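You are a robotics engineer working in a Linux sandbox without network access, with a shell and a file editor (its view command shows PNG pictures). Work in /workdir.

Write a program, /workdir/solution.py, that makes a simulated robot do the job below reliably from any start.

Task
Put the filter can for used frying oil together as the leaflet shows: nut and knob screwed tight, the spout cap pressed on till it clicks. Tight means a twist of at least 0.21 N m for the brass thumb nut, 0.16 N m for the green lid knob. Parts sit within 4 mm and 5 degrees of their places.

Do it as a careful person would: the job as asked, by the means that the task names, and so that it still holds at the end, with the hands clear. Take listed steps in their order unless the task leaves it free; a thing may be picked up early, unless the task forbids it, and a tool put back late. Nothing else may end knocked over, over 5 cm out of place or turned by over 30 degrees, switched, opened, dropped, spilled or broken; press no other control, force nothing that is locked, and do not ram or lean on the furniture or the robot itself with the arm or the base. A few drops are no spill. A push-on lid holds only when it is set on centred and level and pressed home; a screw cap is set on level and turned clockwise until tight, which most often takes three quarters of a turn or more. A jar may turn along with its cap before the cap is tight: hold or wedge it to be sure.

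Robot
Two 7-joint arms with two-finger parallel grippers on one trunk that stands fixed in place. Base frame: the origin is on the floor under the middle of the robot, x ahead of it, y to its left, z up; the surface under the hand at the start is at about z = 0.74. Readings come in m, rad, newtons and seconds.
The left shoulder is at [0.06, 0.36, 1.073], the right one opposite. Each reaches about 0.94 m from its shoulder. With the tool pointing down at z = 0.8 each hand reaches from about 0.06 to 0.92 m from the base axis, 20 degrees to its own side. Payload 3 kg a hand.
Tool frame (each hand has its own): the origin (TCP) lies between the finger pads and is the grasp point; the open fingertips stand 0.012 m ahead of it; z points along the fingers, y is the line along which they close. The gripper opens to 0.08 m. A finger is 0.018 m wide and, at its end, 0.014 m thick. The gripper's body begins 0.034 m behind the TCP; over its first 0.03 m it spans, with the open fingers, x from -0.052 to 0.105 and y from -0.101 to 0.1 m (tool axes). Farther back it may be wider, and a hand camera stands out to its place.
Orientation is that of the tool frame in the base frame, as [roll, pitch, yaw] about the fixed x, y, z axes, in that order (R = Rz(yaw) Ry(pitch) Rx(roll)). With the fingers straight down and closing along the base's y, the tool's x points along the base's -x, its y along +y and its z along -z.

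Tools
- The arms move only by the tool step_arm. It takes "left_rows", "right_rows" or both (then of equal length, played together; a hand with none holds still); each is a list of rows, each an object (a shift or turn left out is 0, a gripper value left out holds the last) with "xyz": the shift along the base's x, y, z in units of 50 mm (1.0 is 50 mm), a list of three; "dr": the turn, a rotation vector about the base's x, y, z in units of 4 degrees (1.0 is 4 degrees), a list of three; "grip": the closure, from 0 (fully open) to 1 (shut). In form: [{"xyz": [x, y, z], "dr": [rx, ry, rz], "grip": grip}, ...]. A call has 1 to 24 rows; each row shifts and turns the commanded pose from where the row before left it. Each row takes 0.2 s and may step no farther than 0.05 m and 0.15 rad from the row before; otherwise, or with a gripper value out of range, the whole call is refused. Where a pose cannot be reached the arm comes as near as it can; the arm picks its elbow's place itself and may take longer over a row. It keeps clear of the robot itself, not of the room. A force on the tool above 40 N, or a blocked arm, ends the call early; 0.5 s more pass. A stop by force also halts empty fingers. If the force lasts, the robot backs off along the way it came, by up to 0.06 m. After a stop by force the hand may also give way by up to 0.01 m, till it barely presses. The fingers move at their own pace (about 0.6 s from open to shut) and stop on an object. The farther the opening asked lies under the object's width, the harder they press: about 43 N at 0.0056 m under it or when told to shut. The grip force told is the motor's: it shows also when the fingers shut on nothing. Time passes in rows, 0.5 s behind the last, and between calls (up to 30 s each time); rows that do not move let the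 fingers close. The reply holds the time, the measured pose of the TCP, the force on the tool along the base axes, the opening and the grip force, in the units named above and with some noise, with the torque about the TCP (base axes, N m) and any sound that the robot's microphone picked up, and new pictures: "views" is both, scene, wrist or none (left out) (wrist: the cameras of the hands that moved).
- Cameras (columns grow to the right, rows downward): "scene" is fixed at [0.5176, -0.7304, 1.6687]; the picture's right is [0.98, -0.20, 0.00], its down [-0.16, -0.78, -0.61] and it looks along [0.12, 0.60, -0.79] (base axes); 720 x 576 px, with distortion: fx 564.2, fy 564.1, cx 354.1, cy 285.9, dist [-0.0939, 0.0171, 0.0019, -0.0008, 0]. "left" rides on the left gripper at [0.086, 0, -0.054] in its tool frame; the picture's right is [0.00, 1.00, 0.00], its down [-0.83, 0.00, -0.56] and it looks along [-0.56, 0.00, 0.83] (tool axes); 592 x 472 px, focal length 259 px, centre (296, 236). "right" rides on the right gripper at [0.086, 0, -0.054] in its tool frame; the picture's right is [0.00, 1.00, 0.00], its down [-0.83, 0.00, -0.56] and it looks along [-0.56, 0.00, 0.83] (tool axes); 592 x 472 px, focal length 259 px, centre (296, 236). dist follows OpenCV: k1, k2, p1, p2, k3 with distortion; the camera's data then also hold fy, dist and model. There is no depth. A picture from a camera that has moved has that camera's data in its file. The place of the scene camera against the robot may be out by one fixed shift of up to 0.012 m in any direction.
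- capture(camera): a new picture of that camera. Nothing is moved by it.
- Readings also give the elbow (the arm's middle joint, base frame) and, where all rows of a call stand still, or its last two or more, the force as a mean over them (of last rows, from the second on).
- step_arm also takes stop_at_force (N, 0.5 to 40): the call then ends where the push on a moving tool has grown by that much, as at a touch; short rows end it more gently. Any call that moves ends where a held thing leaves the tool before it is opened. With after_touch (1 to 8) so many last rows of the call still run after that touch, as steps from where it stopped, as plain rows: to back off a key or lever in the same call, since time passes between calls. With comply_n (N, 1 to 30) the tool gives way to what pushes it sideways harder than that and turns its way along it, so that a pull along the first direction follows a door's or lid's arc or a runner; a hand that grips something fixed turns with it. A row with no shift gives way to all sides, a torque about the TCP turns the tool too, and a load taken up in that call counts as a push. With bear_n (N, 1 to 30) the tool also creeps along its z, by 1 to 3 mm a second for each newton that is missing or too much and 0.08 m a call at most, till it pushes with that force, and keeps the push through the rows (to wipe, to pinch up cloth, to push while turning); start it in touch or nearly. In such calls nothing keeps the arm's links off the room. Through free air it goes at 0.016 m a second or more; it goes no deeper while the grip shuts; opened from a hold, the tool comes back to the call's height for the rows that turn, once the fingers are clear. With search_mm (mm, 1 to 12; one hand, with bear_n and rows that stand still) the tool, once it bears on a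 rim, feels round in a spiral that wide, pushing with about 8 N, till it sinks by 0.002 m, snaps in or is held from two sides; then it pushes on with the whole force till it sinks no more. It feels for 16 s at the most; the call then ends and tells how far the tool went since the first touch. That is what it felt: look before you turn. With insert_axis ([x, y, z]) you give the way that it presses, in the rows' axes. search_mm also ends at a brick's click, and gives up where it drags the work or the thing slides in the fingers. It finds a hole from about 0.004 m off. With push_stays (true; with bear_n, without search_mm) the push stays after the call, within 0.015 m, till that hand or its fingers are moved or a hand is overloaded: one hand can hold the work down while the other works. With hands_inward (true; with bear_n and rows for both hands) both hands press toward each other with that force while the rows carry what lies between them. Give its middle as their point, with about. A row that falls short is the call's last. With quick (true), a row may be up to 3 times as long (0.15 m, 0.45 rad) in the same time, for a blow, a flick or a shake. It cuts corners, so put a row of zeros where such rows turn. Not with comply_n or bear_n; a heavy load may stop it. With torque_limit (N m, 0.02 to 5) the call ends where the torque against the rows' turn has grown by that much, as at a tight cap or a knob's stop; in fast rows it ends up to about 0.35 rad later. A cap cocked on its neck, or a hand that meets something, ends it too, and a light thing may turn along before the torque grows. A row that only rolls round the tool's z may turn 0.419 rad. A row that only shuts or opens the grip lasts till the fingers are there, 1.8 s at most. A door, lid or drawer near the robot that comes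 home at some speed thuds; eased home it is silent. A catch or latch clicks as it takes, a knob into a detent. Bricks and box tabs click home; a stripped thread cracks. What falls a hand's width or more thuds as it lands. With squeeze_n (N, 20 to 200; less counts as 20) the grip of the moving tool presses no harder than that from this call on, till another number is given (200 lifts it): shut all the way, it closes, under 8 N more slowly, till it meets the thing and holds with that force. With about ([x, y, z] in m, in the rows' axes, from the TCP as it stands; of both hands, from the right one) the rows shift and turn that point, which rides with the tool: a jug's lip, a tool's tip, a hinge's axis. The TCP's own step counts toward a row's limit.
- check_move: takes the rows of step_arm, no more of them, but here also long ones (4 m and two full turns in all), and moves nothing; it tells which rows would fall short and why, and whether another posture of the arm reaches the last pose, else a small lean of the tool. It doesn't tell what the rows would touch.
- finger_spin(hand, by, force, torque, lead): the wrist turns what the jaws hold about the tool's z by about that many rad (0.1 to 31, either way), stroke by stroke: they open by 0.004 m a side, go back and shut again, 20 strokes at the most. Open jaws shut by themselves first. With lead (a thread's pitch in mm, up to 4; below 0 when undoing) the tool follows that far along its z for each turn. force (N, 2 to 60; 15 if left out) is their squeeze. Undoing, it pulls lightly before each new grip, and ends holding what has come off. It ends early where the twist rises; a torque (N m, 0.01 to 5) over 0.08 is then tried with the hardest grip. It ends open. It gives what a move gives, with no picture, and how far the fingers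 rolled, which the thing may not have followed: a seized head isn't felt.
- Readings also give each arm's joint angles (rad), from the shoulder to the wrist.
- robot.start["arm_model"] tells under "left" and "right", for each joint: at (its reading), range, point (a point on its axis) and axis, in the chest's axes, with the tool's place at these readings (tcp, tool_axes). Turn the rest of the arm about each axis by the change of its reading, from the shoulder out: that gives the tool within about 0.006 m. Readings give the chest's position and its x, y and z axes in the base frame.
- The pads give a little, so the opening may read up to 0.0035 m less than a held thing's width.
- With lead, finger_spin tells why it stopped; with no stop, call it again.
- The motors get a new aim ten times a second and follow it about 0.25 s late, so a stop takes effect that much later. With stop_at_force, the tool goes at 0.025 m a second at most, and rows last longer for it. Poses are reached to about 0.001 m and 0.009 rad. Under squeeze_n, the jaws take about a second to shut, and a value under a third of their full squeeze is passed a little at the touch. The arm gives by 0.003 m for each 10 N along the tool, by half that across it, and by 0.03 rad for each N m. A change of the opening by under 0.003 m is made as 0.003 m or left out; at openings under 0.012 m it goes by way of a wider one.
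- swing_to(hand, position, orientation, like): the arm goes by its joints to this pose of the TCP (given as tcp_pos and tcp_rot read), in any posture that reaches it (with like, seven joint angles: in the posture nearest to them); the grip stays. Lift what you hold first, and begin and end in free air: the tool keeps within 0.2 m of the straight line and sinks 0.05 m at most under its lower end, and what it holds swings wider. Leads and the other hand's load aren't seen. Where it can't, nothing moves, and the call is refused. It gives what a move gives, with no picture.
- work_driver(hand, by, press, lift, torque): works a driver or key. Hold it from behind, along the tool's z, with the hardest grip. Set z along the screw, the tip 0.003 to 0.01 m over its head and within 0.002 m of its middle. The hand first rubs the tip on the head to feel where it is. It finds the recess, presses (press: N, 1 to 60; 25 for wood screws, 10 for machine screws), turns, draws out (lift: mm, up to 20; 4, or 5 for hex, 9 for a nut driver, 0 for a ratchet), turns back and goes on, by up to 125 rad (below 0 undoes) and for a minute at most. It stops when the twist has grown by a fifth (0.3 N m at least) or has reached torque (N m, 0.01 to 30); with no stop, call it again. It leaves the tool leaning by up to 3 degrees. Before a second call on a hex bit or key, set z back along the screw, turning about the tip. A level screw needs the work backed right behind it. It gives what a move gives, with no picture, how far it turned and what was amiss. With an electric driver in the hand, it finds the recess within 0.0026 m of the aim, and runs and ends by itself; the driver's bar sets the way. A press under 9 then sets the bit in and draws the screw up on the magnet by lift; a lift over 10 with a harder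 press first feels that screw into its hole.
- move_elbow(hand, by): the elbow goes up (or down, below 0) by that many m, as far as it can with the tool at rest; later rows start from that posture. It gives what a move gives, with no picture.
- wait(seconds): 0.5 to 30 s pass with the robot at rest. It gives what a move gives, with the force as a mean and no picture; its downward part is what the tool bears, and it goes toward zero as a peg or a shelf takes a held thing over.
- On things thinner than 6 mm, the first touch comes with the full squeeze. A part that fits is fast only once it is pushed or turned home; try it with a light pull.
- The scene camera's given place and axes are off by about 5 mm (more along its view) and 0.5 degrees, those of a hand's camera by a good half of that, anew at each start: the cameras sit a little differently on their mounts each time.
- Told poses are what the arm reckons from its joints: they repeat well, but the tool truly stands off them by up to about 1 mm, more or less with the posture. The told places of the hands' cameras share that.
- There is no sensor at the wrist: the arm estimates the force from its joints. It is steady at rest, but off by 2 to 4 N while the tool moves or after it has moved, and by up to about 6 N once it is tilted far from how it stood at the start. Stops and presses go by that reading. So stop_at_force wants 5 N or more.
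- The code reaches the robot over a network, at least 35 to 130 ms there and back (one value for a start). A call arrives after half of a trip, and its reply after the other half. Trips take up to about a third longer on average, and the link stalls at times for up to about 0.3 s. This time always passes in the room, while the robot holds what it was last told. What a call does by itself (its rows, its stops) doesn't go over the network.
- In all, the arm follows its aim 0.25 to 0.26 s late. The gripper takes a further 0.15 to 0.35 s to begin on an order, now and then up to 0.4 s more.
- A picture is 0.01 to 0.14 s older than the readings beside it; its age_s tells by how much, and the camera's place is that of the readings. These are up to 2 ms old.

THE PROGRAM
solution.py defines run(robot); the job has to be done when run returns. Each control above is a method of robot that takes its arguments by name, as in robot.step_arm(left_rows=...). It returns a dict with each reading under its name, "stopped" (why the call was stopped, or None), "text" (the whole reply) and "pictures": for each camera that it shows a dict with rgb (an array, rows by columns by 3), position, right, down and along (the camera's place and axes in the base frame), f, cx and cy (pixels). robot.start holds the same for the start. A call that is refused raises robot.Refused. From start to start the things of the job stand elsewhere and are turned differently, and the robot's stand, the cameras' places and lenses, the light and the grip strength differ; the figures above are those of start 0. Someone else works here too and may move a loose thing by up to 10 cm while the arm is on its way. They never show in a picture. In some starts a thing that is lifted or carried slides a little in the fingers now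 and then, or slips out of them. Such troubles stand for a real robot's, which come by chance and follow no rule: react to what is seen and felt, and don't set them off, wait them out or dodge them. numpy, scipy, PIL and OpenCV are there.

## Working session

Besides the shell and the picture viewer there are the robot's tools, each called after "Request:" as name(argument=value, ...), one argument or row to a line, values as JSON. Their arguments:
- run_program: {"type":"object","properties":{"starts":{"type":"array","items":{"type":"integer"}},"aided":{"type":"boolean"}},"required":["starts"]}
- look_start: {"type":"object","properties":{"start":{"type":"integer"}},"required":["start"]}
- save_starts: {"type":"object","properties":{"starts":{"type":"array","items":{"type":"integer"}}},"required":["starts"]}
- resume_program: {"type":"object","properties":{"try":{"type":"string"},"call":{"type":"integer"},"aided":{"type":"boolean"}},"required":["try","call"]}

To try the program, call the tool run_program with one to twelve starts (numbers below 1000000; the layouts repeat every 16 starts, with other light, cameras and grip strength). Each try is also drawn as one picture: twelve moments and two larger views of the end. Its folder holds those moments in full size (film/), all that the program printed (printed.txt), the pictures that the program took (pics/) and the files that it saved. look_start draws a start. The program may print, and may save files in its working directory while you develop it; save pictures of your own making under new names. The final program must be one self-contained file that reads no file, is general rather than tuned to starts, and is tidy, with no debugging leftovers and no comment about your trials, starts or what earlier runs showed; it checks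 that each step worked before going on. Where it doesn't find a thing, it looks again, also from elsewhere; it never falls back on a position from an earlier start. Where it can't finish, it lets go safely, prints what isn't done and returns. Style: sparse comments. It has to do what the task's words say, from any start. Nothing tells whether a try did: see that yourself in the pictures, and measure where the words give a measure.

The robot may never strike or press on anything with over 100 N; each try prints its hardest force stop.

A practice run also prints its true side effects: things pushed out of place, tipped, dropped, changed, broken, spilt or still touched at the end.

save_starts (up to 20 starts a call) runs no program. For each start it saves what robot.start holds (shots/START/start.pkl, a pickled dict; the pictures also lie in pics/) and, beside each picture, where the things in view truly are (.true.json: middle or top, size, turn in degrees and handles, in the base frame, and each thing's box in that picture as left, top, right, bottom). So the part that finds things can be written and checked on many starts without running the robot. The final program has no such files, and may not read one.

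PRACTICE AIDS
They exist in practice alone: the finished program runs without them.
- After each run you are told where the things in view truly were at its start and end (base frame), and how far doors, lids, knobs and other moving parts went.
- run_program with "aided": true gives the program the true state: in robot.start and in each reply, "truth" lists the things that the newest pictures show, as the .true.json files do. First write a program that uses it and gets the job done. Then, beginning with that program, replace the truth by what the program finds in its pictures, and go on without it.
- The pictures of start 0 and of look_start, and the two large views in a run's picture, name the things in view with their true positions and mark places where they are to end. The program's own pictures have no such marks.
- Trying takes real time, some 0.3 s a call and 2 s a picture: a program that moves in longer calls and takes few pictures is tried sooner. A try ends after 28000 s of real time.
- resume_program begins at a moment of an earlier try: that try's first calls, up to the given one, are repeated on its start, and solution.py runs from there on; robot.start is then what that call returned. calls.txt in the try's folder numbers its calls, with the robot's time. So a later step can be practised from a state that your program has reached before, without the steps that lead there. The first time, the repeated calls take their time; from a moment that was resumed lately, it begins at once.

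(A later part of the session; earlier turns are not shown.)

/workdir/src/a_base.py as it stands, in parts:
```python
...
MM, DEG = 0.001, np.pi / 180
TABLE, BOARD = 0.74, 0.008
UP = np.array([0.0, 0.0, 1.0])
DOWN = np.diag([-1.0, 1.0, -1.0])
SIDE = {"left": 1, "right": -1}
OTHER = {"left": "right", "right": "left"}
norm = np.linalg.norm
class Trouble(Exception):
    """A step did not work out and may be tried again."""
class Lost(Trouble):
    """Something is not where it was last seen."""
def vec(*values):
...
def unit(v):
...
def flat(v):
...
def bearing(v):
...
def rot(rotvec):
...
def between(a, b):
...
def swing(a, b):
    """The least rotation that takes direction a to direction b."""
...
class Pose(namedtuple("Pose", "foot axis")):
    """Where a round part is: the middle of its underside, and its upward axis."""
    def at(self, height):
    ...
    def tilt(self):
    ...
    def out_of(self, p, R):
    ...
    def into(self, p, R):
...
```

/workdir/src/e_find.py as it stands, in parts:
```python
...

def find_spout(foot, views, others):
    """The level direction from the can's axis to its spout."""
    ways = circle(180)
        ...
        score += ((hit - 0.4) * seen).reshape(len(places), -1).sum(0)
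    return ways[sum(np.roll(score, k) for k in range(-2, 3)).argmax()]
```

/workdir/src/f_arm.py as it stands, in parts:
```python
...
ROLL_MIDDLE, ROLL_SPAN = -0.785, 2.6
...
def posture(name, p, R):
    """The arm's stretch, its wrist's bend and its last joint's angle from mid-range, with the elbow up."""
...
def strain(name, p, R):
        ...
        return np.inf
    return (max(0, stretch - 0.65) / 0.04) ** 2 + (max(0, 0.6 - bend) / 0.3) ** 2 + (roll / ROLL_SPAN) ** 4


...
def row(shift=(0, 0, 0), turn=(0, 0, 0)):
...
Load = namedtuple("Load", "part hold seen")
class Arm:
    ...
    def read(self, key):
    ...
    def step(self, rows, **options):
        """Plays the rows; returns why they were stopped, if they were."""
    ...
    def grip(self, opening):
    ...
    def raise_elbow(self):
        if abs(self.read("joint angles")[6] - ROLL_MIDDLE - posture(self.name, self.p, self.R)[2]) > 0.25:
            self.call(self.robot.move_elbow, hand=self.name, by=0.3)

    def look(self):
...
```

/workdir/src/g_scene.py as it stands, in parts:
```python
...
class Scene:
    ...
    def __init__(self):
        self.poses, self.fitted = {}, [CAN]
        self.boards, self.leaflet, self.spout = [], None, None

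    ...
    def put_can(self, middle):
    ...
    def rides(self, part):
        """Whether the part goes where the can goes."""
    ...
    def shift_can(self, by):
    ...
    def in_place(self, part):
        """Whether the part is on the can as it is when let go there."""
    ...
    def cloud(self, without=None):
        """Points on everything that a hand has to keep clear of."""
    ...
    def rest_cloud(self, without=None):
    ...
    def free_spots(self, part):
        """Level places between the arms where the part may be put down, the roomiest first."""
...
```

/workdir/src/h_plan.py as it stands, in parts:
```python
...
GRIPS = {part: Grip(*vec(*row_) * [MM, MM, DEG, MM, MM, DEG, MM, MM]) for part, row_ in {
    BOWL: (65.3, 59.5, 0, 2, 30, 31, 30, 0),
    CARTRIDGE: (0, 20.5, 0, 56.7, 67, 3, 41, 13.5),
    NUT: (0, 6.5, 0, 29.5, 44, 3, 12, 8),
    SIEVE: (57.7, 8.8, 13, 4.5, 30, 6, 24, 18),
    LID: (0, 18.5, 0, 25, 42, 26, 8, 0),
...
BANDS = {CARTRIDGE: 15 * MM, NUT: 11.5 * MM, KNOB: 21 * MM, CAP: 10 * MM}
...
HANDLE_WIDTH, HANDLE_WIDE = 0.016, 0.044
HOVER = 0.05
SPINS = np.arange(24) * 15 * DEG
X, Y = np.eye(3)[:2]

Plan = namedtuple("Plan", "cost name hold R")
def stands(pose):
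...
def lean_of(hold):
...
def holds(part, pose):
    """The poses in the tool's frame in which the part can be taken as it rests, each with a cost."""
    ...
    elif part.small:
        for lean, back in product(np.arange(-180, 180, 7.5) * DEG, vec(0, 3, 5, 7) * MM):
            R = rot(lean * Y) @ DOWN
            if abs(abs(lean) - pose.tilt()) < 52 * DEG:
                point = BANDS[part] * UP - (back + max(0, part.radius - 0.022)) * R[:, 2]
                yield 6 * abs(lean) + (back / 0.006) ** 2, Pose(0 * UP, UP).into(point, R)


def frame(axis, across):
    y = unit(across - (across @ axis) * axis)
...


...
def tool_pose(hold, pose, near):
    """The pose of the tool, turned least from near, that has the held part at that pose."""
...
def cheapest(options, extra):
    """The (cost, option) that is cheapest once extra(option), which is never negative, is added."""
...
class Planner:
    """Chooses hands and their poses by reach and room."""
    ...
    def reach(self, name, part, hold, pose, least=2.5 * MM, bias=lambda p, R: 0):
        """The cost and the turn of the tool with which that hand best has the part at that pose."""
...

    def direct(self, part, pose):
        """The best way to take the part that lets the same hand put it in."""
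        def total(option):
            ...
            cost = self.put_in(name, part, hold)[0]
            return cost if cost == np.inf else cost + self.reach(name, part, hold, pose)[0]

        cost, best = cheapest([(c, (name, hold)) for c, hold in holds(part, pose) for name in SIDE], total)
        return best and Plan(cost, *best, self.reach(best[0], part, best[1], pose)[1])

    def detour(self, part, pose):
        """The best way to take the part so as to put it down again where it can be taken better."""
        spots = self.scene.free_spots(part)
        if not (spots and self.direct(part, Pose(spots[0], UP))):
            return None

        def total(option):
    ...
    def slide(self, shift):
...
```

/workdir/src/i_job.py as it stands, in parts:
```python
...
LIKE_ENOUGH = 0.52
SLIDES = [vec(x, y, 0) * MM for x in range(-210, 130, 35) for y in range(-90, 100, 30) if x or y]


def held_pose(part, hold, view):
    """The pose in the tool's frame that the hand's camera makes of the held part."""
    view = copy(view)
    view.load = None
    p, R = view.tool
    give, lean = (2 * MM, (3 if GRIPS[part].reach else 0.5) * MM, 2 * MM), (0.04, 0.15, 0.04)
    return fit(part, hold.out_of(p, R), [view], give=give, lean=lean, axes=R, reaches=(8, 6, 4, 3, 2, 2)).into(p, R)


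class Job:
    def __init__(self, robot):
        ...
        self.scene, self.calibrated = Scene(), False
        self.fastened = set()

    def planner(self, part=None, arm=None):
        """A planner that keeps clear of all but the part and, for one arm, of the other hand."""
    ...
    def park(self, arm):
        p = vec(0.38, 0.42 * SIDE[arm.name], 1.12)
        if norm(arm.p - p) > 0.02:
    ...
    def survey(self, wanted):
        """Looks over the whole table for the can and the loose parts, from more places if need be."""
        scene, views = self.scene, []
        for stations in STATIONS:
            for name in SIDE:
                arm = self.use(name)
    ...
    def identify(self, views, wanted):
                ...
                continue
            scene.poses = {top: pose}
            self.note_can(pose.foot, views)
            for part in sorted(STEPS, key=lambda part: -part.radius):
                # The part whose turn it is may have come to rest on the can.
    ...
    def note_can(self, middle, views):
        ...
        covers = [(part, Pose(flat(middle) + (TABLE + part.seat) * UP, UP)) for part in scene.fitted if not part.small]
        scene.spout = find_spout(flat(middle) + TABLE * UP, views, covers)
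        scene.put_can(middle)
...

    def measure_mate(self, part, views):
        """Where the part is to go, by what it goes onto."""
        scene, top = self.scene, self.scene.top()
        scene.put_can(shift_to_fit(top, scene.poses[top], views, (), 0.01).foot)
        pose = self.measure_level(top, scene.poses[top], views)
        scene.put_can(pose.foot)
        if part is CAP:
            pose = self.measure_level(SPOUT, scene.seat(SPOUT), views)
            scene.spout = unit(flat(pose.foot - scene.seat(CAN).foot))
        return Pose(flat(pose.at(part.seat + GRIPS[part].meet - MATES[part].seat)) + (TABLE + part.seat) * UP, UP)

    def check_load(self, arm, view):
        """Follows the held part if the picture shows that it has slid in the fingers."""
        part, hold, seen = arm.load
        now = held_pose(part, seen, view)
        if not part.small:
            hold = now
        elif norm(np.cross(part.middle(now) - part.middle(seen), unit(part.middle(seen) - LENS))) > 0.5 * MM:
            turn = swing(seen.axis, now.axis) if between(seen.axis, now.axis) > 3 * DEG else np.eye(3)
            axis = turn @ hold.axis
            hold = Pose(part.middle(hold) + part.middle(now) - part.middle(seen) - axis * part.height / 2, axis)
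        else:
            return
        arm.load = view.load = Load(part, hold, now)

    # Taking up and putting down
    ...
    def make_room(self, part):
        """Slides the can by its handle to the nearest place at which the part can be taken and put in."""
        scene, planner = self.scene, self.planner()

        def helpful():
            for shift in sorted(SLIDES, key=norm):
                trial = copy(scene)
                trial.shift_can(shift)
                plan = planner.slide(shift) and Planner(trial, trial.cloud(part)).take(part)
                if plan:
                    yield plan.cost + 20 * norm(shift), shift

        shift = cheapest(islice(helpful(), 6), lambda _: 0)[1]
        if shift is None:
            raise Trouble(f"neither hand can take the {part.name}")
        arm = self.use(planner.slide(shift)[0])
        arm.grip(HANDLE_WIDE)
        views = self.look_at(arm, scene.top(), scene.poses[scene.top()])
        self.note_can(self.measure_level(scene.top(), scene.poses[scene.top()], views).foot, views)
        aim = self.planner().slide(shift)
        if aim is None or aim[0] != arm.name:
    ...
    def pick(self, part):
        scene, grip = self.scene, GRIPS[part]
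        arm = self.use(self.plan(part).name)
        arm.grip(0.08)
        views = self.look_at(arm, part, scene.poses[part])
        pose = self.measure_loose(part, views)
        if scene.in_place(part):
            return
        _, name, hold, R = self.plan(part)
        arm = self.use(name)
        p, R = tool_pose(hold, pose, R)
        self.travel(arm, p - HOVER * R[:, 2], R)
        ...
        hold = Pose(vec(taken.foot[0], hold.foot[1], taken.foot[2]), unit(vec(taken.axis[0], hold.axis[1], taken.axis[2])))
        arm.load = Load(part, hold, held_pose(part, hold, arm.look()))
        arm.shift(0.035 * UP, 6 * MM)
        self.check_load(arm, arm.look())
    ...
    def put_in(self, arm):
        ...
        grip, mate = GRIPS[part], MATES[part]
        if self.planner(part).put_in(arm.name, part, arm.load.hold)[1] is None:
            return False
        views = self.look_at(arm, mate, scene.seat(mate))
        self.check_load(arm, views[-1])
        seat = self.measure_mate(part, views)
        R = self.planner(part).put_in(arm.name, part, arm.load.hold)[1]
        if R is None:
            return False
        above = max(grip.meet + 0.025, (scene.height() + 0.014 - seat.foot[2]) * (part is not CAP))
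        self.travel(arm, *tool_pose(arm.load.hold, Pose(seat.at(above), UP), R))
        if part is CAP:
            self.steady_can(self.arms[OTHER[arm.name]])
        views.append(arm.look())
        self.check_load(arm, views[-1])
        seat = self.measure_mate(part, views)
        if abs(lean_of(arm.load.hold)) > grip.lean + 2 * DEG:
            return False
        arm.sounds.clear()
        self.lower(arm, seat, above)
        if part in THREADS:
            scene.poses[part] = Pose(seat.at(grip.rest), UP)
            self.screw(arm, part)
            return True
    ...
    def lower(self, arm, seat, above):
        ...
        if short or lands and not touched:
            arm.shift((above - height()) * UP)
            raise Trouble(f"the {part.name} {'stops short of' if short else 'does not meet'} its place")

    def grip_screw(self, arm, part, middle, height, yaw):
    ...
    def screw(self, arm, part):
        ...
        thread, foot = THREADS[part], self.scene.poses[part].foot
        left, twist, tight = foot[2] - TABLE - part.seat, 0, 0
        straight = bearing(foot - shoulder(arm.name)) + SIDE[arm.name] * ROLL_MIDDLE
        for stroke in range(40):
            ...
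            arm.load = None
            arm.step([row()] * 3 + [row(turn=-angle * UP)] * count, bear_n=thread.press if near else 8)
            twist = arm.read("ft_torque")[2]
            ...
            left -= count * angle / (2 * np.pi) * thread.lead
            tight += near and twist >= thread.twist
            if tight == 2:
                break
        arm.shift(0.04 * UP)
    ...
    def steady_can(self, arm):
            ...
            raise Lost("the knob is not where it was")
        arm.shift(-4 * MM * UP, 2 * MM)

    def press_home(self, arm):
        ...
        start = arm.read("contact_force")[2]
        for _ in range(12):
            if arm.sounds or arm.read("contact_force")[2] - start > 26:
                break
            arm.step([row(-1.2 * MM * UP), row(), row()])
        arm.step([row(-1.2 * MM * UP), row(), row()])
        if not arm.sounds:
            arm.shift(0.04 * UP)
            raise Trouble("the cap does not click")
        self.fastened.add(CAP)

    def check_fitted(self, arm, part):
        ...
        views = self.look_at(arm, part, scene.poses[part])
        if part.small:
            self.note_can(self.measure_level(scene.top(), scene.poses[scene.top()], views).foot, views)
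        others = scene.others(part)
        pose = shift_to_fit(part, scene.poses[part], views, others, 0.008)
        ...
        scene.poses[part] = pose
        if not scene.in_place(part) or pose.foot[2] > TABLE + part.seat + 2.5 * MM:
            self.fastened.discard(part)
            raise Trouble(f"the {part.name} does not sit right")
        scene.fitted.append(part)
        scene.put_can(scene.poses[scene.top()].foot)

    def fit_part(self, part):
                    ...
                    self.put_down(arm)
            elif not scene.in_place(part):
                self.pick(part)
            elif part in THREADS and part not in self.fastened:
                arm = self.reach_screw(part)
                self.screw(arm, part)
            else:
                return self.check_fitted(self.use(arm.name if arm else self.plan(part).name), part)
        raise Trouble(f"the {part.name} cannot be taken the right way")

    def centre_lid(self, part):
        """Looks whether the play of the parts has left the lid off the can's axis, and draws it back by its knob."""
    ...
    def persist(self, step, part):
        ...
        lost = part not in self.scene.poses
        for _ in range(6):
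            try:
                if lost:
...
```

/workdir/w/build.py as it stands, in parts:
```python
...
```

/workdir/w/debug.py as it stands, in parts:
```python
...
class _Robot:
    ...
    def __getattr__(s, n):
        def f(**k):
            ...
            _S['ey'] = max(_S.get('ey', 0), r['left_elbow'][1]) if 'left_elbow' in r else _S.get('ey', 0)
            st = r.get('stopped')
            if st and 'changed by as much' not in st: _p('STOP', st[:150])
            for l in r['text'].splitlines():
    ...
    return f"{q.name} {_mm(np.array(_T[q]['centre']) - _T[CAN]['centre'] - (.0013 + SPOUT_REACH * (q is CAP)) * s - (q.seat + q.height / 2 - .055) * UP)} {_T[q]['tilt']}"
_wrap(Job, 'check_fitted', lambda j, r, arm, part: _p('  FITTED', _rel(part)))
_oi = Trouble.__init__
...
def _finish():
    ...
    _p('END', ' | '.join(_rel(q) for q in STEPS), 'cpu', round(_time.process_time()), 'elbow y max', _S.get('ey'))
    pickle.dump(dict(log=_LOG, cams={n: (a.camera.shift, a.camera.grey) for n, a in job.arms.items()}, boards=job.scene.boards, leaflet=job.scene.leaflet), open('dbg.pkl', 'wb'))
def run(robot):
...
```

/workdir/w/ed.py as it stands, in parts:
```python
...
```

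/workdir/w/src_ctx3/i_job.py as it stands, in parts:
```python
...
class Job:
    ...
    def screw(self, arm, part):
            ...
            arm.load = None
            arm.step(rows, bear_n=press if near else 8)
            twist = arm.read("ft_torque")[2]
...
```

```bash
cd /workdir/w && cp -r ../src src_ctx4 && cat > e.py <<'EOF'
from ed import sub
# spout with a prior
sub('e_find.py','''def find_spout(foot, views, others):
    """The level direction from the can's axis to its spout."""''','''def find_spout(foot, views, others, known):
    """The level direction from the can's axis to its spout, near the known one unless that is zero."""''')
sub('e_find.py','''    return ways[sum(np.roll(score, k) for k in range(-2, 3)).argmax()]''',
'''    return ways[(sum(np.roll(score, k) for k in range(-2, 3)) + 80 * ways @ known).argmax()]''')
sub('g_scene.py','''self.spout = [], None, None''','''self.spout = [], None, 0 * UP''')
# arm
sub('f_arm.py','''    return (max(0, stretch - 0.65) / 0.04) ** 2 + (max(0, 0.6 - bend) / 0.3) ** 2 + (roll / ROLL_SPAN) ** 4''',
'''    return (max(0, (stretch - 0.65) / 0.04, (0.46 - stretch) / 0.08) ** 2
            + (max(0, 0.6 - bend) / 0.3) ** 2 + (roll / ROLL_SPAN) ** 4)''')
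sub('f_arm.py','''        if abs(self.read("joint angles")[6] - ROLL_MIDDLE - posture(self.name, self.p, self.R)[2]) > 0.25:
''','''        rolled = self.read("joint angles")[6] - ROLL_MIDDLE - posture(self.name, self.p, self.R)[2]
        if abs(rolled) > 0.25 or abs(self.read("elbow")[1]) > 0.42:
''')
# planner
sub('h_plan.py','BOWL: (65.3, 59.5, 0, 2, 30, 31, 30, 0)','BOWL: (65.3, 59.5, 0, 2, 30, 12, 30, 0)')
sub('h_plan.py','''        for lean, back in product(np.arange(-180, 180, 7.5) * DEG, vec(0, 3, 5, 7) * MM):
            R = rot(lean * Y) @ DOWN
            if abs(abs(lean) - pose.tilt()) < 52 * DEG:
                point = BANDS[part] * UP - (back + max(0, part.radius - 0.022)) * R[:, 2]
                yield 6 * abs(lean) + (back / 0.006) ** 2, Pose(0 * UP, UP).into(point, R)''',
'''        for lean, back, along in product(np.arange(-180, 180, 7.5) * DEG, vec(0, 3, 5, 7) * MM, vec(0, 4) * MM):
            R = rot(lean * Y) @ DOWN
            if abs(abs(lean) - pose.tilt()) < 52 * DEG:
                toward_hand = (back + max(0, part.radius - 0.022)) * -R[:, 2] + along * np.sign(np.cos(lean)) * UP
                cost = 6 * abs(lean) + (back / 0.006) ** 2 + along / 0.004
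                yield cost, Pose(0 * UP, UP).into(BANDS[part] * UP + toward_hand, R)''')
sub('h_plan.py','''    def direct(self, part, pose):
        """The best way to take the part that lets the same hand put it in."""''','''    def direct(self, part, pose, options):
        """The best way to take the part that lets the same hand put it in."""''')
sub('h_plan.py','''            return cost if cost == np.inf else cost + self.reach(name, part, hold, pose)[0]

        cost, best = cheapest([(c, (name, hold)) for c, hold in holds(part, pose) for name in SIDE], total)''','''            return cost if cost == np.inf else cost + self.reach(name, part, hold, pose)[0]

        cost, best = cheapest(options, total)''')
sub('h_plan.py','''    def detour(self, part, pose):''','''    def detour(self, part, pose, options):''')
sub('h_plan.py','''        if not (spots and self.direct(part, Pose(spots[0], UP))):
            return None
''','''        if not spots or not self.direct(part, Pose(spots[0], UP), grasps(part, Pose(spots[0], UP))):
            return None
''')
sub('h_plan.py','''        cost, best = cheapest([(c, (name, hold)) for c, hold in holds(part, pose) for name in SIDE], total)
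        return best and Plan(cost, *best, self.reach(best[0], part, best[1], pose)[1])

    def take(self, part):
        pose = self.scene.poses[part]
        return stands(pose) and self.direct(part, pose) or not self.scene.in_place(part) and self.detour(part, pose)
''','''        cost, best = cheapest(options, total)
        return best and Plan(cost, *best, self.reach(best[0], part, best[1], pose)[1])

    def take(self, part, options=None):
        pose = self.scene.poses[part]
        options = options or grasps(part, pose)
        return (stands(pose) and self.direct(part, pose, options)
                or not self.scene.in_place(part) and self.detour(part, pose, options))

    def freeing_shift(self, part):
        """The nearest shift of the can after which the part can be taken and put in; or None."""
        scene, pose = self.scene, self.scene.poses[part]
        bare = Planner(scene, scene.rest_cloud(part))
        usable = ((cost, (name, hold)) for cost, (name, hold) in sorted(grasps(part, pose), key=lambda o: o[0])
                  if scene.rides(part) or bare.reach(name, part, hold, pose)[0] < np.inf)
        options = list(islice(usable, 40))

        def helpful():
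            for shift in sorted(SLIDES, key=norm):
                trial = copy(scene)
                trial.shift_can(shift)
                plan = self.slide(shift) and Planner(trial, trial.cloud(part)).take(part, options)
                if plan:
                    yield plan.cost + 20 * norm(shift), shift

        return cheapest(islice(helpful(), 6), lambda _: 0)[1] if options else None
''')
sub('h_plan.py','''def frame(axis, across):''','''def grasps(part, pose):
    return [(cost, (name, hold)) for cost, hold in holds(part, pose) for name in SIDE]


def frame(axis, across):''')
sub('h_plan.py','''HOVER = 0.05
''','''HOVER = 0.05
SLIDES = [vec(x, y, 0) * MM for x in range(-210, 130, 35) for y in range(-90, 100, 30) if x or y]
''')
# job
sub('i_job.py','''SLIDES = [vec(x, y, 0) * MM for x in range(-210, 130, 35) for y in range(-90, 100, 30) if x or y]
''','')
sub('i_job.py','''        self.fastened = set()
''','''        self.fastened, self.sightings, self.misses = set(), {}, 0
''')
sub('i_job.py','vec(0.38, 0.42 * SIDE[arm.name], 1.12)','vec(0.52, 0.42 * SIDE[arm.name], 1.15)')
sub('i_job.py','''        scene, views = self.scene, []
        for stations''','''        scene, views = self.scene, []
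        self.sightings.clear()
        for stations''')
sub('i_job.py','''            scene.poses = {top: pose}
            self.note_can(pose.foot, views)
''','''            scene.poses, scene.spout = {top: pose}, 0 * UP
            self.note_can(pose.foot, views)
            scene.poses.update({part: scene.seat(part) for part in self.fastened})
''')
sub('i_job.py','views, covers)','views, covers, scene.spout)')
sub('i_job.py','''    def measure_mate(self, part, views):
        """Where the part is to go, by what it goes onto."""
        scene, top = self.scene, self.scene.top()
        scene.put_can(shift_to_fit(top, scene.poses[top], views, (), 0.01).foot)
        pose = self.measure_level(top, scene.poses[top], views)
        scene.put_can(pose.foot)
        if part is CAP:
            pose = self.measure_level(SPOUT, scene.seat(SPOUT), views)
            scene.spout = unit(flat(pose.foot - scene.seat(CAN).foot))
        return''','''    def measure_can(self, views):
        """Follows small shifts and turns of the can."""
        scene, top = self.scene, self.scene.top()
        scene.put_can(shift_to_fit(top, scene.poses[top], views, (), 0.01).foot)
        pose = self.measure_level(top, scene.poses[top], views)
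        self.note_can(pose.foot, views)
        self.sightings[top] = views
        return pose

    def measure_mate(self, part, views):
        """Where the part is to go, by what it goes onto."""
        scene = self.scene
        if part is CAP:
            pose = self.measure_level(SPOUT, scene.seat(SPOUT), views)
            scene.spout = unit(flat(pose.foot - scene.seat(CAN).foot))
            self.sightings[SPOUT] = views
        else:
            pose = self.measure_can(views)
        return''')
sub('i_job.py','''        """Follows the held part if the picture shows that it has slid in the fingers."""
        part, hold, seen = arm.load
        now = held_pose(part, seen, view)
        if not part.small:
            hold = now
        elif norm(np.cross(part.middle(now) - part.middle(seen), unit(part.middle(seen) - LENS))) > 0.5 * MM:
            turn = swing(seen.axis, now.axis) if between(seen.axis, now.axis) > 3 * DEG else np.eye(3)
            axis = turn @ hold.axis
            hold = Pose(part.middle(hold) + part.middle(now) - part.middle(seen) - axis * part.height / 2, axis)
        else:
            return
        arm.load = view.load = Load(part, hold, now)
''','''        """Follows the held part if it has slid in the fingers; returns whether the picture bears the hold out."""
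        part, hold, seen = arm.load
        score, now = held_pose(part, seen, view)
        slid = part.middle(now) - part.middle(seen)
        if score < 0.25:
            return False
        if not part.small:
            arm.load = view.load = Load(part, now, now)
        elif norm(np.cross(slid, unit(part.middle(seen) - LENS))) > 0.9 * MM:
            axis = swing(seen.axis, now.axis) @ hold.axis if between(seen.axis, now.axis) > 5 * DEG else hold.axis
            arm.load = view.load = Load(part, Pose(part.middle(hold) + slid - axis * part.height / 2, axis), now)
        return True
''')
sub('i_job.py','''    """The pose in the tool's frame that the hand's camera makes of the held part."""
    view = copy(view)
    view.load = None
    p, R = view.tool
    give, lean = (2 * MM, (3 if GRIPS[part].reach else 0.5) * MM, 2 * MM), (0.04, 0.15, 0.04)
    return fit(part, hold.out_of(p, R), [view], give=give, lean=lean, axes=R, reaches=(8, 6, 4, 3, 2, 2)).into(p, R)
''','''    """The score and the pose, in the tool's frame, that the hand's camera makes of the held part."""
    view = copy(view)
    view.load = None
    p, R = view.tool
    give, lean = (2 * MM, (3 if GRIPS[part].reach else 0.5) * MM, 2 * MM), (0.04, 0.15, 0.04)
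    found = []
    for turn, sink in product(vec(0, -8, 8) * DEG, vec(0, 4) * MM):
        guess = hold.out_of(sink * UP, rot(turn * Y)).out_of(p, R)
        pose = fit(part, guess, [view], give=give, lean=lean, axes=R, reaches=(8, 6, 4, 3, 2, 2))
        found.append((quality(part, pose, [view]) - 0.1 * bool(turn or sink), pose.into(p, R)))
    return max(found, key=lambda f: f[0])
''')
sub('i_job.py','''        scene, planner = self.scene, self.planner()

        def helpful():
            for shift in sorted(SLIDES, key=norm):
                trial = copy(scene)
                trial.shift_can(shift)
                plan = planner.slide(shift) and Planner(trial, trial.cloud(part)).take(part)
                if plan:
                    yield plan.cost + 20 * norm(shift), shift

        shift = cheapest(islice(helpful(), 6), lambda _: 0)[1]
        if shift is None:
            raise Trouble(f"neither hand can take the {part.name}")
        arm = self.use(planner.slide(shift)[0])
        arm.grip(HANDLE_WIDE)
        views = self.look_at(arm, scene.top(), scene.poses[scene.top()])
        self.note_can(self.measure_level(scene.top(), scene.poses[scene.top()], views).foot, views)
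''','''        scene, planner = self.scene, self.planner()
        shift = planner.freeing_shift(part)
        if shift is None:
            raise Lost(f"neither hand can take the {part.name}")
        arm = self.use(planner.slide(shift)[0])
        arm.grip(HANDLE_WIDE)
        self.measure_can(self.look_at(arm, scene.top(), scene.poses[scene.top()]))
''')
sub('i_job.py','''        scene, grip = self.scene, GRIPS[part]
        arm = self.use(self.plan(part).name)
''','''        scene, grip = self.scene, GRIPS[part]
        name = self.plan(part).name
        if part is CAP and SPOUT not in self.sightings:
            arm = self.use("left" if scene.spout[1] > 0 else "right")
            arm.grip(0.08)
            views = self.look_at(arm, SPOUT, scene.seat(SPOUT))
            self.measure_can(views)
            self.measure_mate(CAP, views)
        arm = self.use(name)
''')
sub('i_job.py','''        arm.load = Load(part, hold, held_pose(part, hold, arm.look()))
''','''        arm.load, self.misses = Load(part, hold, held_pose(part, hold, arm.look())[1]), 0
''')
sub('i_job.py','''        if self.planner(part).put_in(arm.name, part, arm.load.hold)[1] is None:
            return False
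        views = self.look_at(arm, mate, scene.seat(mate))
        self.check_load(arm, views[-1])
        seat = self.measure_mate(part, views)
        R = self.planner(part).put_in(arm.name, part, arm.load.hold)[1]
        if R is None:
            return False
        above = max(grip.meet + 0.025, (scene.height() + 0.014 - seat.foot[2]) * (part is not CAP))
        self.travel(arm, *tool_pose(arm.load.hold, Pose(seat.at(above), UP), R))
        if part is CAP:
            self.steady_can(self.arms[OTHER[arm.name]])
        views.append(arm.look())
        self.check_load(arm, views[-1])
        seat = self.measure_mate(part, views)
        if abs(lean_of(arm.load.hold)) > grip.lean + 2 * DEG:
            return False
        arm.sounds.clear()
        self.lower(arm, seat, above)
''','''        R = self.planner(part).put_in(arm.name, part, arm.load.hold)[1]
        if R is None or self.misses > 1:
            return False
        views = [view for view in self.sightings.get(mate, []) if view.camera is arm.camera]
        if self.misses:
            views = self.look_at(arm, mate, scene.seat(mate))
        above = max(grip.meet + 0.025, (scene.height() + 0.014 - scene.seat(part).foot[2]) * (part is not CAP))
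        self.travel(arm, *tool_pose(arm.load.hold, Pose(scene.seat(part).at(above), UP), R))
        if part is CAP:
            self.steady_can(self.arms[OTHER[arm.name]])
        views.append(arm.look())
        if not self.check_load(arm, views[-1]) or abs(lean_of(arm.load.hold)) > grip.lean + 2 * DEG:
            return False
        seat = self.measure_mate(part, views)
        arm.sounds.clear()
        self.lower(arm, seat, above)
''')
sub('i_job.py','''            arm.shift((above - height()) * UP)
''','''            arm.shift((above - height()) * UP)
            self.misses += 1
''')
sub('i_job.py','''        left, twist, tight = foot[2] - TABLE - part.seat, 0, 0
''','''        left, press, twist, tight = foot[2] - TABLE - part.seat, thread.press, 0, 0
''')
sub('i_job.py','bear_n=thread.press if near else 8','bear_n=press if near else 8')
sub('i_job.py','''            tight += near and twist >= thread.twist
''','''            tight += near and twist >= thread.twist
            press = min(press + 1.5 * bool(near and 0.1 < twist < thread.twist), 26)
''')
sub('i_job.py','''        arm.shift(-4 * MM * UP, 2 * MM)
''','''        arm.step([row()] * 10, bear_n=22, push_stays=True)
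''')
sub('i_job.py','''        for _ in range(12):
            if arm.sounds or arm.read("contact_force")[2] - start > 26:
                break
            arm.step([row(-1.2 * MM * UP), row(), row()])
        arm.step([row(-1.2 * MM * UP), row(), row()])
        if not arm.sounds:
            arm.shift(0.04 * UP)
            raise Trouble("the cap does not click")
        self.fastened.add(CAP)
''','''        for _ in range(14):
            clicked = any("snap" in sound or "click" in sound for sound in arm.sounds)
            arm.step([row(-1.2 * MM * UP), row(), row()])
            if clicked:
                return self.fastened.add(CAP)
            if arm.read("contact_force")[2] - start > 30 and not arm.sounds:
                break
''')
sub('i_job.py','''        if part.small:
            self.note_can(self.measure_level(scene.top(), scene.poses[scene.top()], views).foot, views)
        others''','''        if part.small and part is not CAP:
            self.measure_can(views)
        others''')
sub('i_job.py','''        if not scene.in_place(part) or pose.foot[2] > TABLE + part.seat + 2.5 * MM:
            self.fastened.discard(part)
            raise Trouble(f"the {part.name} does not sit right")
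        scene.fitted.append(part)
        scene.put_can(scene.poses[scene.top()].foot)
''','''        if not scene.in_place(part):
            # What has clicked or is tight must not be pulled at: it is looked for again instead.
            raise (Lost if part in self.fastened else Trouble)(f"the {part.name} does not sit right")
        if pose.foot[2] > TABLE + part.seat + 2.5 * MM:
            self.fastened.discard(part)
            raise Trouble(f"the {part.name} is not down yet")
        scene.fitted.append(part)
        scene.put_can(scene.poses[scene.top()].foot)
        self.sightings[scene.top()] = views
''')
sub('i_job.py','''        for _ in range(6):
            try:''','''        for _ in range(8):
            try:''')
EOF
python e.py && cat plantest.py
```

```text
from off import *
import time
for f in RUNS:
    V,T,cams,q=loadrun(f)
    sc=Scene(); views=V['survey']+V['park']
    sc.boards=[find_board(views,c) for c in ("purple board","green board")]; sc.leaflet=find_leaflet(views)
    for part,t in T.items():
        sc.poses[part]=settle(part,np.array(t['centre']),V.get(part,views),sc.ground)[1]
    sc.spout=find_spout(flat(sc.poses[CAN].foot)+TABLE*UP,views,sc.others(None))
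    out=[]; print("   cap",sc.poses[CAP].foot*1000,sc.poses[CAP].axis,T[CAP]["yaw"],T[CAP]["tilt"]) if T[CAP]["tilt"]>20 else 0
    for part in STEPS:
        t0=time.process_time()
        pl=Planner(sc,part); pose=sc.poses[part]
        plan=stands(pose) and pl.direct(part,pose); tag=''
        if not plan:
            plan=pl.detour(part,pose); tag='*'
            if plan:
                spot=sc.free_spots(part)[0]; d=pl.direct(part,Pose(spot,UP)); c,(p,R)=pl.put_down(plan.name,part,plan.hold,spot)
                tag+=f'[tilt {pose.tilt()/DEG:.0f}>{plan.hold.out_of(p,R).tilt()/DEG:.0f} {spot[:2]} {d and d.name[0]}]'
        out.append(f"{part.name[:4]}{tag} "+(f"{plan.name[0]} {lean_of(plan.hold)/DEG:.0f} c{plan.cost:.1f}" if plan else 'NONE')+f" {time.process_time()-t0:.1f}s")
        sc.fitted.append(part); sc.put_can(sc.poses[CAN].foot)
    print(f.split('/')[-2][9:],' | '.join(out),flush=True)
```

```bash
cd /workdir/w && cat > plantest.py <<'EOF'
from scenes import *
for k in (map(int,sys.argv[1:]) if sys.argv[1:] else sorted(SC)):
    sc=scene(k); out=[]
    for part in STEPS:
        t0=time.process_time(); s=part.name[:4]
        for n in range(4):
            pl=Planner(sc,sc.cloud(part)); plan=pl.take(part)
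            if not plan:
                sh=Planner(sc,sc.cloud()).freeing_shift(part)
                s+=f' SLIDE{sh}'
                if sh is None: break
                sc.shift_can(sh); continue
            s+=f' {plan.name[0]}{lean_of(plan.hold)/DEG:.0f} c{plan.cost:.1f}'
            if pl.put_in(plan.name,part,plan.hold)[1] is not None: break
            spot=sc.free_spots(part)[0]; c,(p,R)=pl.put_down(plan.name,part,plan.hold,spot)
            s+=f' >{plan.hold.out_of(p,R).tilt()/DEG:.0f}@{spot[:2]}'; sc.poses[part]=Pose(spot,UP)
        out.append(s+f' {time.process_time()-t0:.0f}s')
        sc.fitted.append(part); sc.put_can(sc.poses[CAN].foot)
    print(k,' | '.join(out),flush=True)
EOF
(python plantest.py 0 1 2 3 5 7 > p1.txt 2>&1 &); python plantest.py 8 10 12 13 14 15; sleep 20; cat p1.txt
```

```text
8 bowl l10 c2.8 0s | cart l0 c1.3 0s | nut r0 c2.3 0s | siev r0 c1.4 0s | lid l0 c0.0 0s | knob l0 c1.2 0s | cap l-20 c3.6 0s
10 bowl l0 c0.2 0s | cart l0 c1.3 0s | nut r0 c4.0 0s | siev r0 c1.3 0s | lid r0 c0.1 0s | knob r52 c7.5 >0@[ 0.46 -0.02] l0 c1.7 2s | cap l-25 c2.8 1s
12 bowl l0 c0.0 0s | cart l-15 c1.5 >0@[0.46 0.04] r0 c2.5 1s | nut l0 c1.4 0s | siev r0 c0.4 0s | lid r-10 c0.7 0s | knob l0 c1.1 0s | cap l-20 c2.2 0s
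13 bowl l30 c2.9 >0@[0.4  0.08] r0 c0.0 1s | cart l0 c1.3 0s | nut r0 c2.1 0s | siev r0 c1.3 0s | lid l5 c0.3 0s | knob r0 c2.7 0s | cap r-105 c25.6 >78@[ 0.42 -0.08] l-20 c3.5 9s
14 bowl l0 c0.0 0s | cart l0 c1.3 0s | nut r0 c2.3 0s | siev r0 c1.3 0s | lid r-5 c0.3 0s | knob r0 c1.4 0s | cap r5 c1.8 >0@[ 0.48 -0.  ] l-20 c2.3 2s
15 bowl l0 c0.1 0s | cart l0 c1.3 0s | nut l0 c1.4 0s | siev r0 c1.4 0s | lid l0 c0.0 0s | knob r52 c6.5 >0@[0.46 0.02] l0 c2.1 1s | cap l-20 c2.5 0s
0 bowl l-10 c4.0 0s | cart r0 c2.7 0s | nut r0 c1.8 0s | siev r0 c1.3 0s | lid r-5 c0.4 0s | knob r20 c1.3 >0@[ 0.5 -0. ] r0 c1.7 1s | cap SLIDE[-0.04  0.03  0.  ] r-30 c6.0 >0@[ 0.5 -0. ] l-20 c2.3 16s
```

```bash
cd /workdir/w && cat > t.py <<'EOF'
from dbg import *
for run in ('022_start2','022_start0'):
    V,d=load(run); log=d['log']
    for i,e in enumerate(log):
        last=i+1==len(log) or log[i+1]['tag']!=e['tag']
        if e['tag'].startswith(('put_in','check')) and last:
            v=V[i]; sc=v.scene; views=[v] if e['load'] else [V[i-1],v]
            covers=[(p,sc.poses[p]) for p in sc.fitted if not p.small]
            true=e['truth'].get('can',{}).get('yaw',np.nan)+180
            print(run,i,e['tag'],true,[round(bearing(find_spout(sc.seat(CAN).foot,views,covers,k))/DEG) for k in (0*UP,sc.spout,rot(.3*UP)@sc.spout,rot(-.5*UP)@sc.spout)], e['load'] and (lambda r:(round(r[0],2),PARTS[e['load'][0]].middle(r[1])*1e3,round(lean_of(r[1])/DEG,1)))(held_pose(v.load.part,v.load.seen,v)))
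EOF
python t.py
```

```text
022_start2 13 put_in left 95.0 [-48, 98, 98, 96] (np.float64(0.63), array([ 0.97, 63.99, 30.65]), np.float64(-0.1))
022_start2 15 check_fitted left bowl 95.0 [92, 92, 94, 92] None
022_start2 23 put_in left 95.0 [96, 96, 96, 96] (np.float64(0.68), array([ 0.06,  0.03, 16.87]), np.float64(-0.8))
022_start2 25 check_fitted left cartridge 95.0 [96, 96, 96, 94] None
022_start2 44 put_in right 95.0 [-168, 94, 94, 94] (np.float64(0.73), array([0.53, 0.08, 8.79]), np.float64(-0.1))
022_start2 46 check_fitted right nut 93.0 [94, 94, 94, 92] None
022_start2 54 put_in right 93.0 [-34, 90, 90, 90] (np.float64(0.38), array([ -1.13, -56.16,  19.12]), np.float64(0.8))
022_start2 56 check_fitted right sieve 93.0 [92, 92, 92, 90] None
022_start2 64 put_in right 93.0 [18, 94, 100, 78] (np.float64(0.75), array([-0.13,  0.  , 11.3 ]), np.float64(0.0))
022_start2 66 check_fitted right lid 93.0 [94, 94, 94, 90] None
022_start2 79 put_in right 93.0 [106, 106, 110, 84] (np.float64(0.59), array([ 1.82, -0.11,  6.48]), np.float64(-2.4))
022_start2 81 check_fitted right knob 93.0 [94, 94, 94, 94] None
022_start0 28 put_in left 102.0 [-46, 102, 120, 74] (np.float64(0.21), array([11.6 , 69.85, 33.52]), np.float64(-22.6))
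```

```bash
cd /workdir/w && cat > e.py <<'EOF'
from ed import sub
sub('i_job.py','''    def measure_can(self, views):
        """Follows small shifts and turns of the can."""
        scene, top = self.scene, self.scene.top()
        scene.put_can(shift_to_fit(top, scene.poses[top], views, (), 0.01).foot)
        pose = self.measure_level(top, scene.poses[top], views)
        self.note_can(pose.foot, views)
        self.sightings[top] = views
        return pose
''','''    def measure_top(self, views):
        scene, top = self.scene, self.scene.top()
        scene.put_can(shift_to_fit(top, scene.poses[top], views, (), 0.01).foot)
        pose = self.measure_level(top, scene.poses[top], views)
        scene.put_can(pose.foot)
        return pose

    def measure_can(self, views):
        """Follows small shifts and turns of the can."""
        self.note_can(self.measure_top(views).foot, views)
''')
sub('i_job.py','''            self.sightings[SPOUT] = views
        else:
            pose = self.measure_can(views)
''','''        else:
            pose = self.measure_top(views)
''')
sub('i_job.py','''            self.measure_mate(CAP, views)
''','''            self.measure_mate(CAP, views)
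            self.sightings[SPOUT] = views
''')
EOF
python e.py; cat p1.txt; cat > t.py <<'EOF'
from dbg import *
from scenes import scene
V,d=load('022_start2'); sc2=V[81].scene; sc2.fitted.append(KNOB)
for sc in (sc2,scene(13,CAP)):
    t=time.process_time()
    print(Planner(sc,sc.cloud(CAP)).take(CAP),time.process_time()-t)
    sh=Planner(sc,sc.cloud()).freeing_shift(CAP); print(sh,time.process_time()-t)
    if sh is not None:
        print(Planner(sc,sc.cloud()).slide(sh)); sc.shift_can(sh); p=Planner(sc,sc.cloud(CAP)).take(CAP); print(p.cost,p.name,lean_of(p.hold)/DEG)
EOF
python t.py; cat p1.txt
```

```text
0 bowl l-10 c4.0 0s | cart r0 c2.7 0s | nut r0 c1.8 0s | siev r0 c1.3 0s | lid r-5 c0.4 0s | knob r20 c1.3 >0@[ 0.5 -0. ] r0 c1.7 1s | cap SLIDE[-0.04  0.03  0.  ] r-30 c6.0 >0@[ 0.5 -0. ] l-20 c2.3 16s
1 bowl l0 c0.0 0s | cart l0 c1.5 0s | nut r0 c4.5 0s | siev r0 c1.3 0s | lid r0 c0.0 0s | knob r0 c1.3 0s | cap SLIDE[-0.07  0.06  0.  ] l-20 c3.4 28s
2 bowl l0 c0.0 0s | cart l0 c1.4 0s | nut r15 c1.1 >0@[ 0.48 -0.  ] r0 c2.0 1s | siev r0 c0.4 0s | lid r0 c0.0 0s | knob r-30 c4.5 >0@[ 0.48 -0.  ] r0 c1.7 1s | cap l90 c19.3 >30@[ 0.48 -0.  ] l-20 c2.3 4s
3 bowl l0 c0.0 0s | cart l0 c2.1 0s | nut r0 c2.3 0s | siev r0 c1.3 0s | lid l-5 c0.4 0s | knob r0 c1.1 0s | cap l-20 c2.2 0s
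5 bowl l0 c0.0 0s | cart r0 c1.8 0s | nut r0 c4.5 0s | siev r0 c1.3 0s | lid l-25 c3.6 0s | knob r0 c1.8 0s | cap r35 c5.0 >0@[0.46 0.04] l-20 c2.4 2s
None 3.019965026
[0.04 0.06 0.  ] 25.366900421
('right', array([ 0.67, -0.17,  0.83]), array([[ 0.03, -1.  , -0.02],
       [-0.77, -0.03,  0.64],
       [-0.64,  0.  , -0.77]]))
12.39572700641524 left 67.5
Plan(cost=np.float64(25.551029824507037), name='right', hold=Pose(foot=array([0.01, 0.  , 0.  ]), axis=array([-0.97,  0.  ,  0.26])), R=array([[ 0.08, -1.  , -0.02],
       [-0.96, -0.08,  0.28],
       [-0.28, -0.  , -0.96]])) 7.945387776000004
[-0.07  0.06  0.  ] 36.768128233999995
('left', array([0.53, 0.01, 0.82]), array([[ 0.62,  0.28,  0.74],
       [ 0.18, -0.96,  0.21],
       [ 0.77, -0.  , -0.64]]))
13.04714033646136 left 75.0
0 bowl l-10 c4.0 0s | cart r0 c2.7 0s | nut r0 c1.8 0s | siev r0 c1.3 0s | lid r-5 c0.4 0s | knob r20 c1.3 >0@[ 0.5 -0. ] r0 c1.7 1s | cap SLIDE[-0.04  0.03  0.  ] r-30 c6.0 >0@[ 0.5 -0. ] l-20 c2.3 16s
1 bowl l0 c0.0 0s | cart l0 c1.5 0s | nut r0 c4.5 0s | siev r0 c1.3 0s | lid r0 c0.0 0s | knob r0 c1.3 0s | cap SLIDE[-0.07  0.06  0.  ] l-20 c3.4 28s
2 bowl l0 c0.0 0s | cart l0 c1.4 0s | nut r15 c1.1 >0@[ 0.48 -0.  ] r0 c2.0 1s | siev r0 c0.4 0s | lid r0 c0.0 0s | knob r-30 c4.5 >0@[ 0.48 -0.  ] r0 c1.7 1s | cap l90 c19.3 >30@[ 0.48 -0.  ] l-20 c2.3 4s
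3 bowl l0 c0.0 0s | cart l0 c2.1 0s | nut r0 c2.3 0s | siev r0 c1.3 0s | lid l-5 c0.4 0s | knob r0 c1.1 0s | cap l-20 c2.2 0s
5 bowl l0 c0.0 0s | cart r0 c1.8 0s | nut r0 c4.5 0s | siev r0 c1.3 0s | lid l-25 c3.6 0s | knob r0 c1.8 0s | cap r35 c5.0 >0@[0.46 0.04] l-20 c2.4 2s
7 bowl l0 c0.0 0s | cart r-30 c3.4 >0@[ 0.5 -0. ] l0 c1.8 1s | nut r0 c2.5 0s | siev r0 c0.4 0s | lid l15 c0.8 0s | knob l0 c1.7 0s | cap l-20 c2.2 0s
```

```bash
cd /workdir && cat > w/e.py <<'EOF'
from ed import sub
sub('/workdir/w/debug.py',"""            st = r.get('stopped')
""","""            if 'left_elbow' in r: _S.setdefault('trace', []).append((_S['t'], n, _S['tag'], {h: np.r_[r[h + '_tcp_pos'], r[h + '_tcp_rot'], r[h + '_elbow'], r[h + '_joint angles'], r[h + '_contact_force'], r[h + '_opening']] for h in SIDE}))
            st = r.get('stopped')
""")
sub('/workdir/w/debug.py',"""    pickle.dump(dict(log=_LOG,""","""    _dump()
def _dump():
    job = _S['job']
    pickle.dump(dict(log=_LOG, trace=_S.get('trace'),""")
sub('/workdir/w/debug.py',"""lambda j, r, arm, part: _p('  FITTED', _rel(part)))""","""lambda j, r, arm, part: (_p('  FITTED', _rel(part)), _dump()))
_wrap(Job, 'survey', lambda j, r, *a: _dump())
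_wrap(Arm, 'call', lambda arm, r, control, **k: 'by' in k and _p('  elbow', arm.name, _mm(arm.read('elbow'))))
_wrap(Planner, 'freeing_shift', lambda j, r, *a: _p('  shift', r if r is None else _mm(r)))""")
EOF
cd w && python e.py && cd .. && python w/build.py w/debug.py && python -c "
import ast;ast.parse(open('solution.py').read())"
```

```text
(no output)
```

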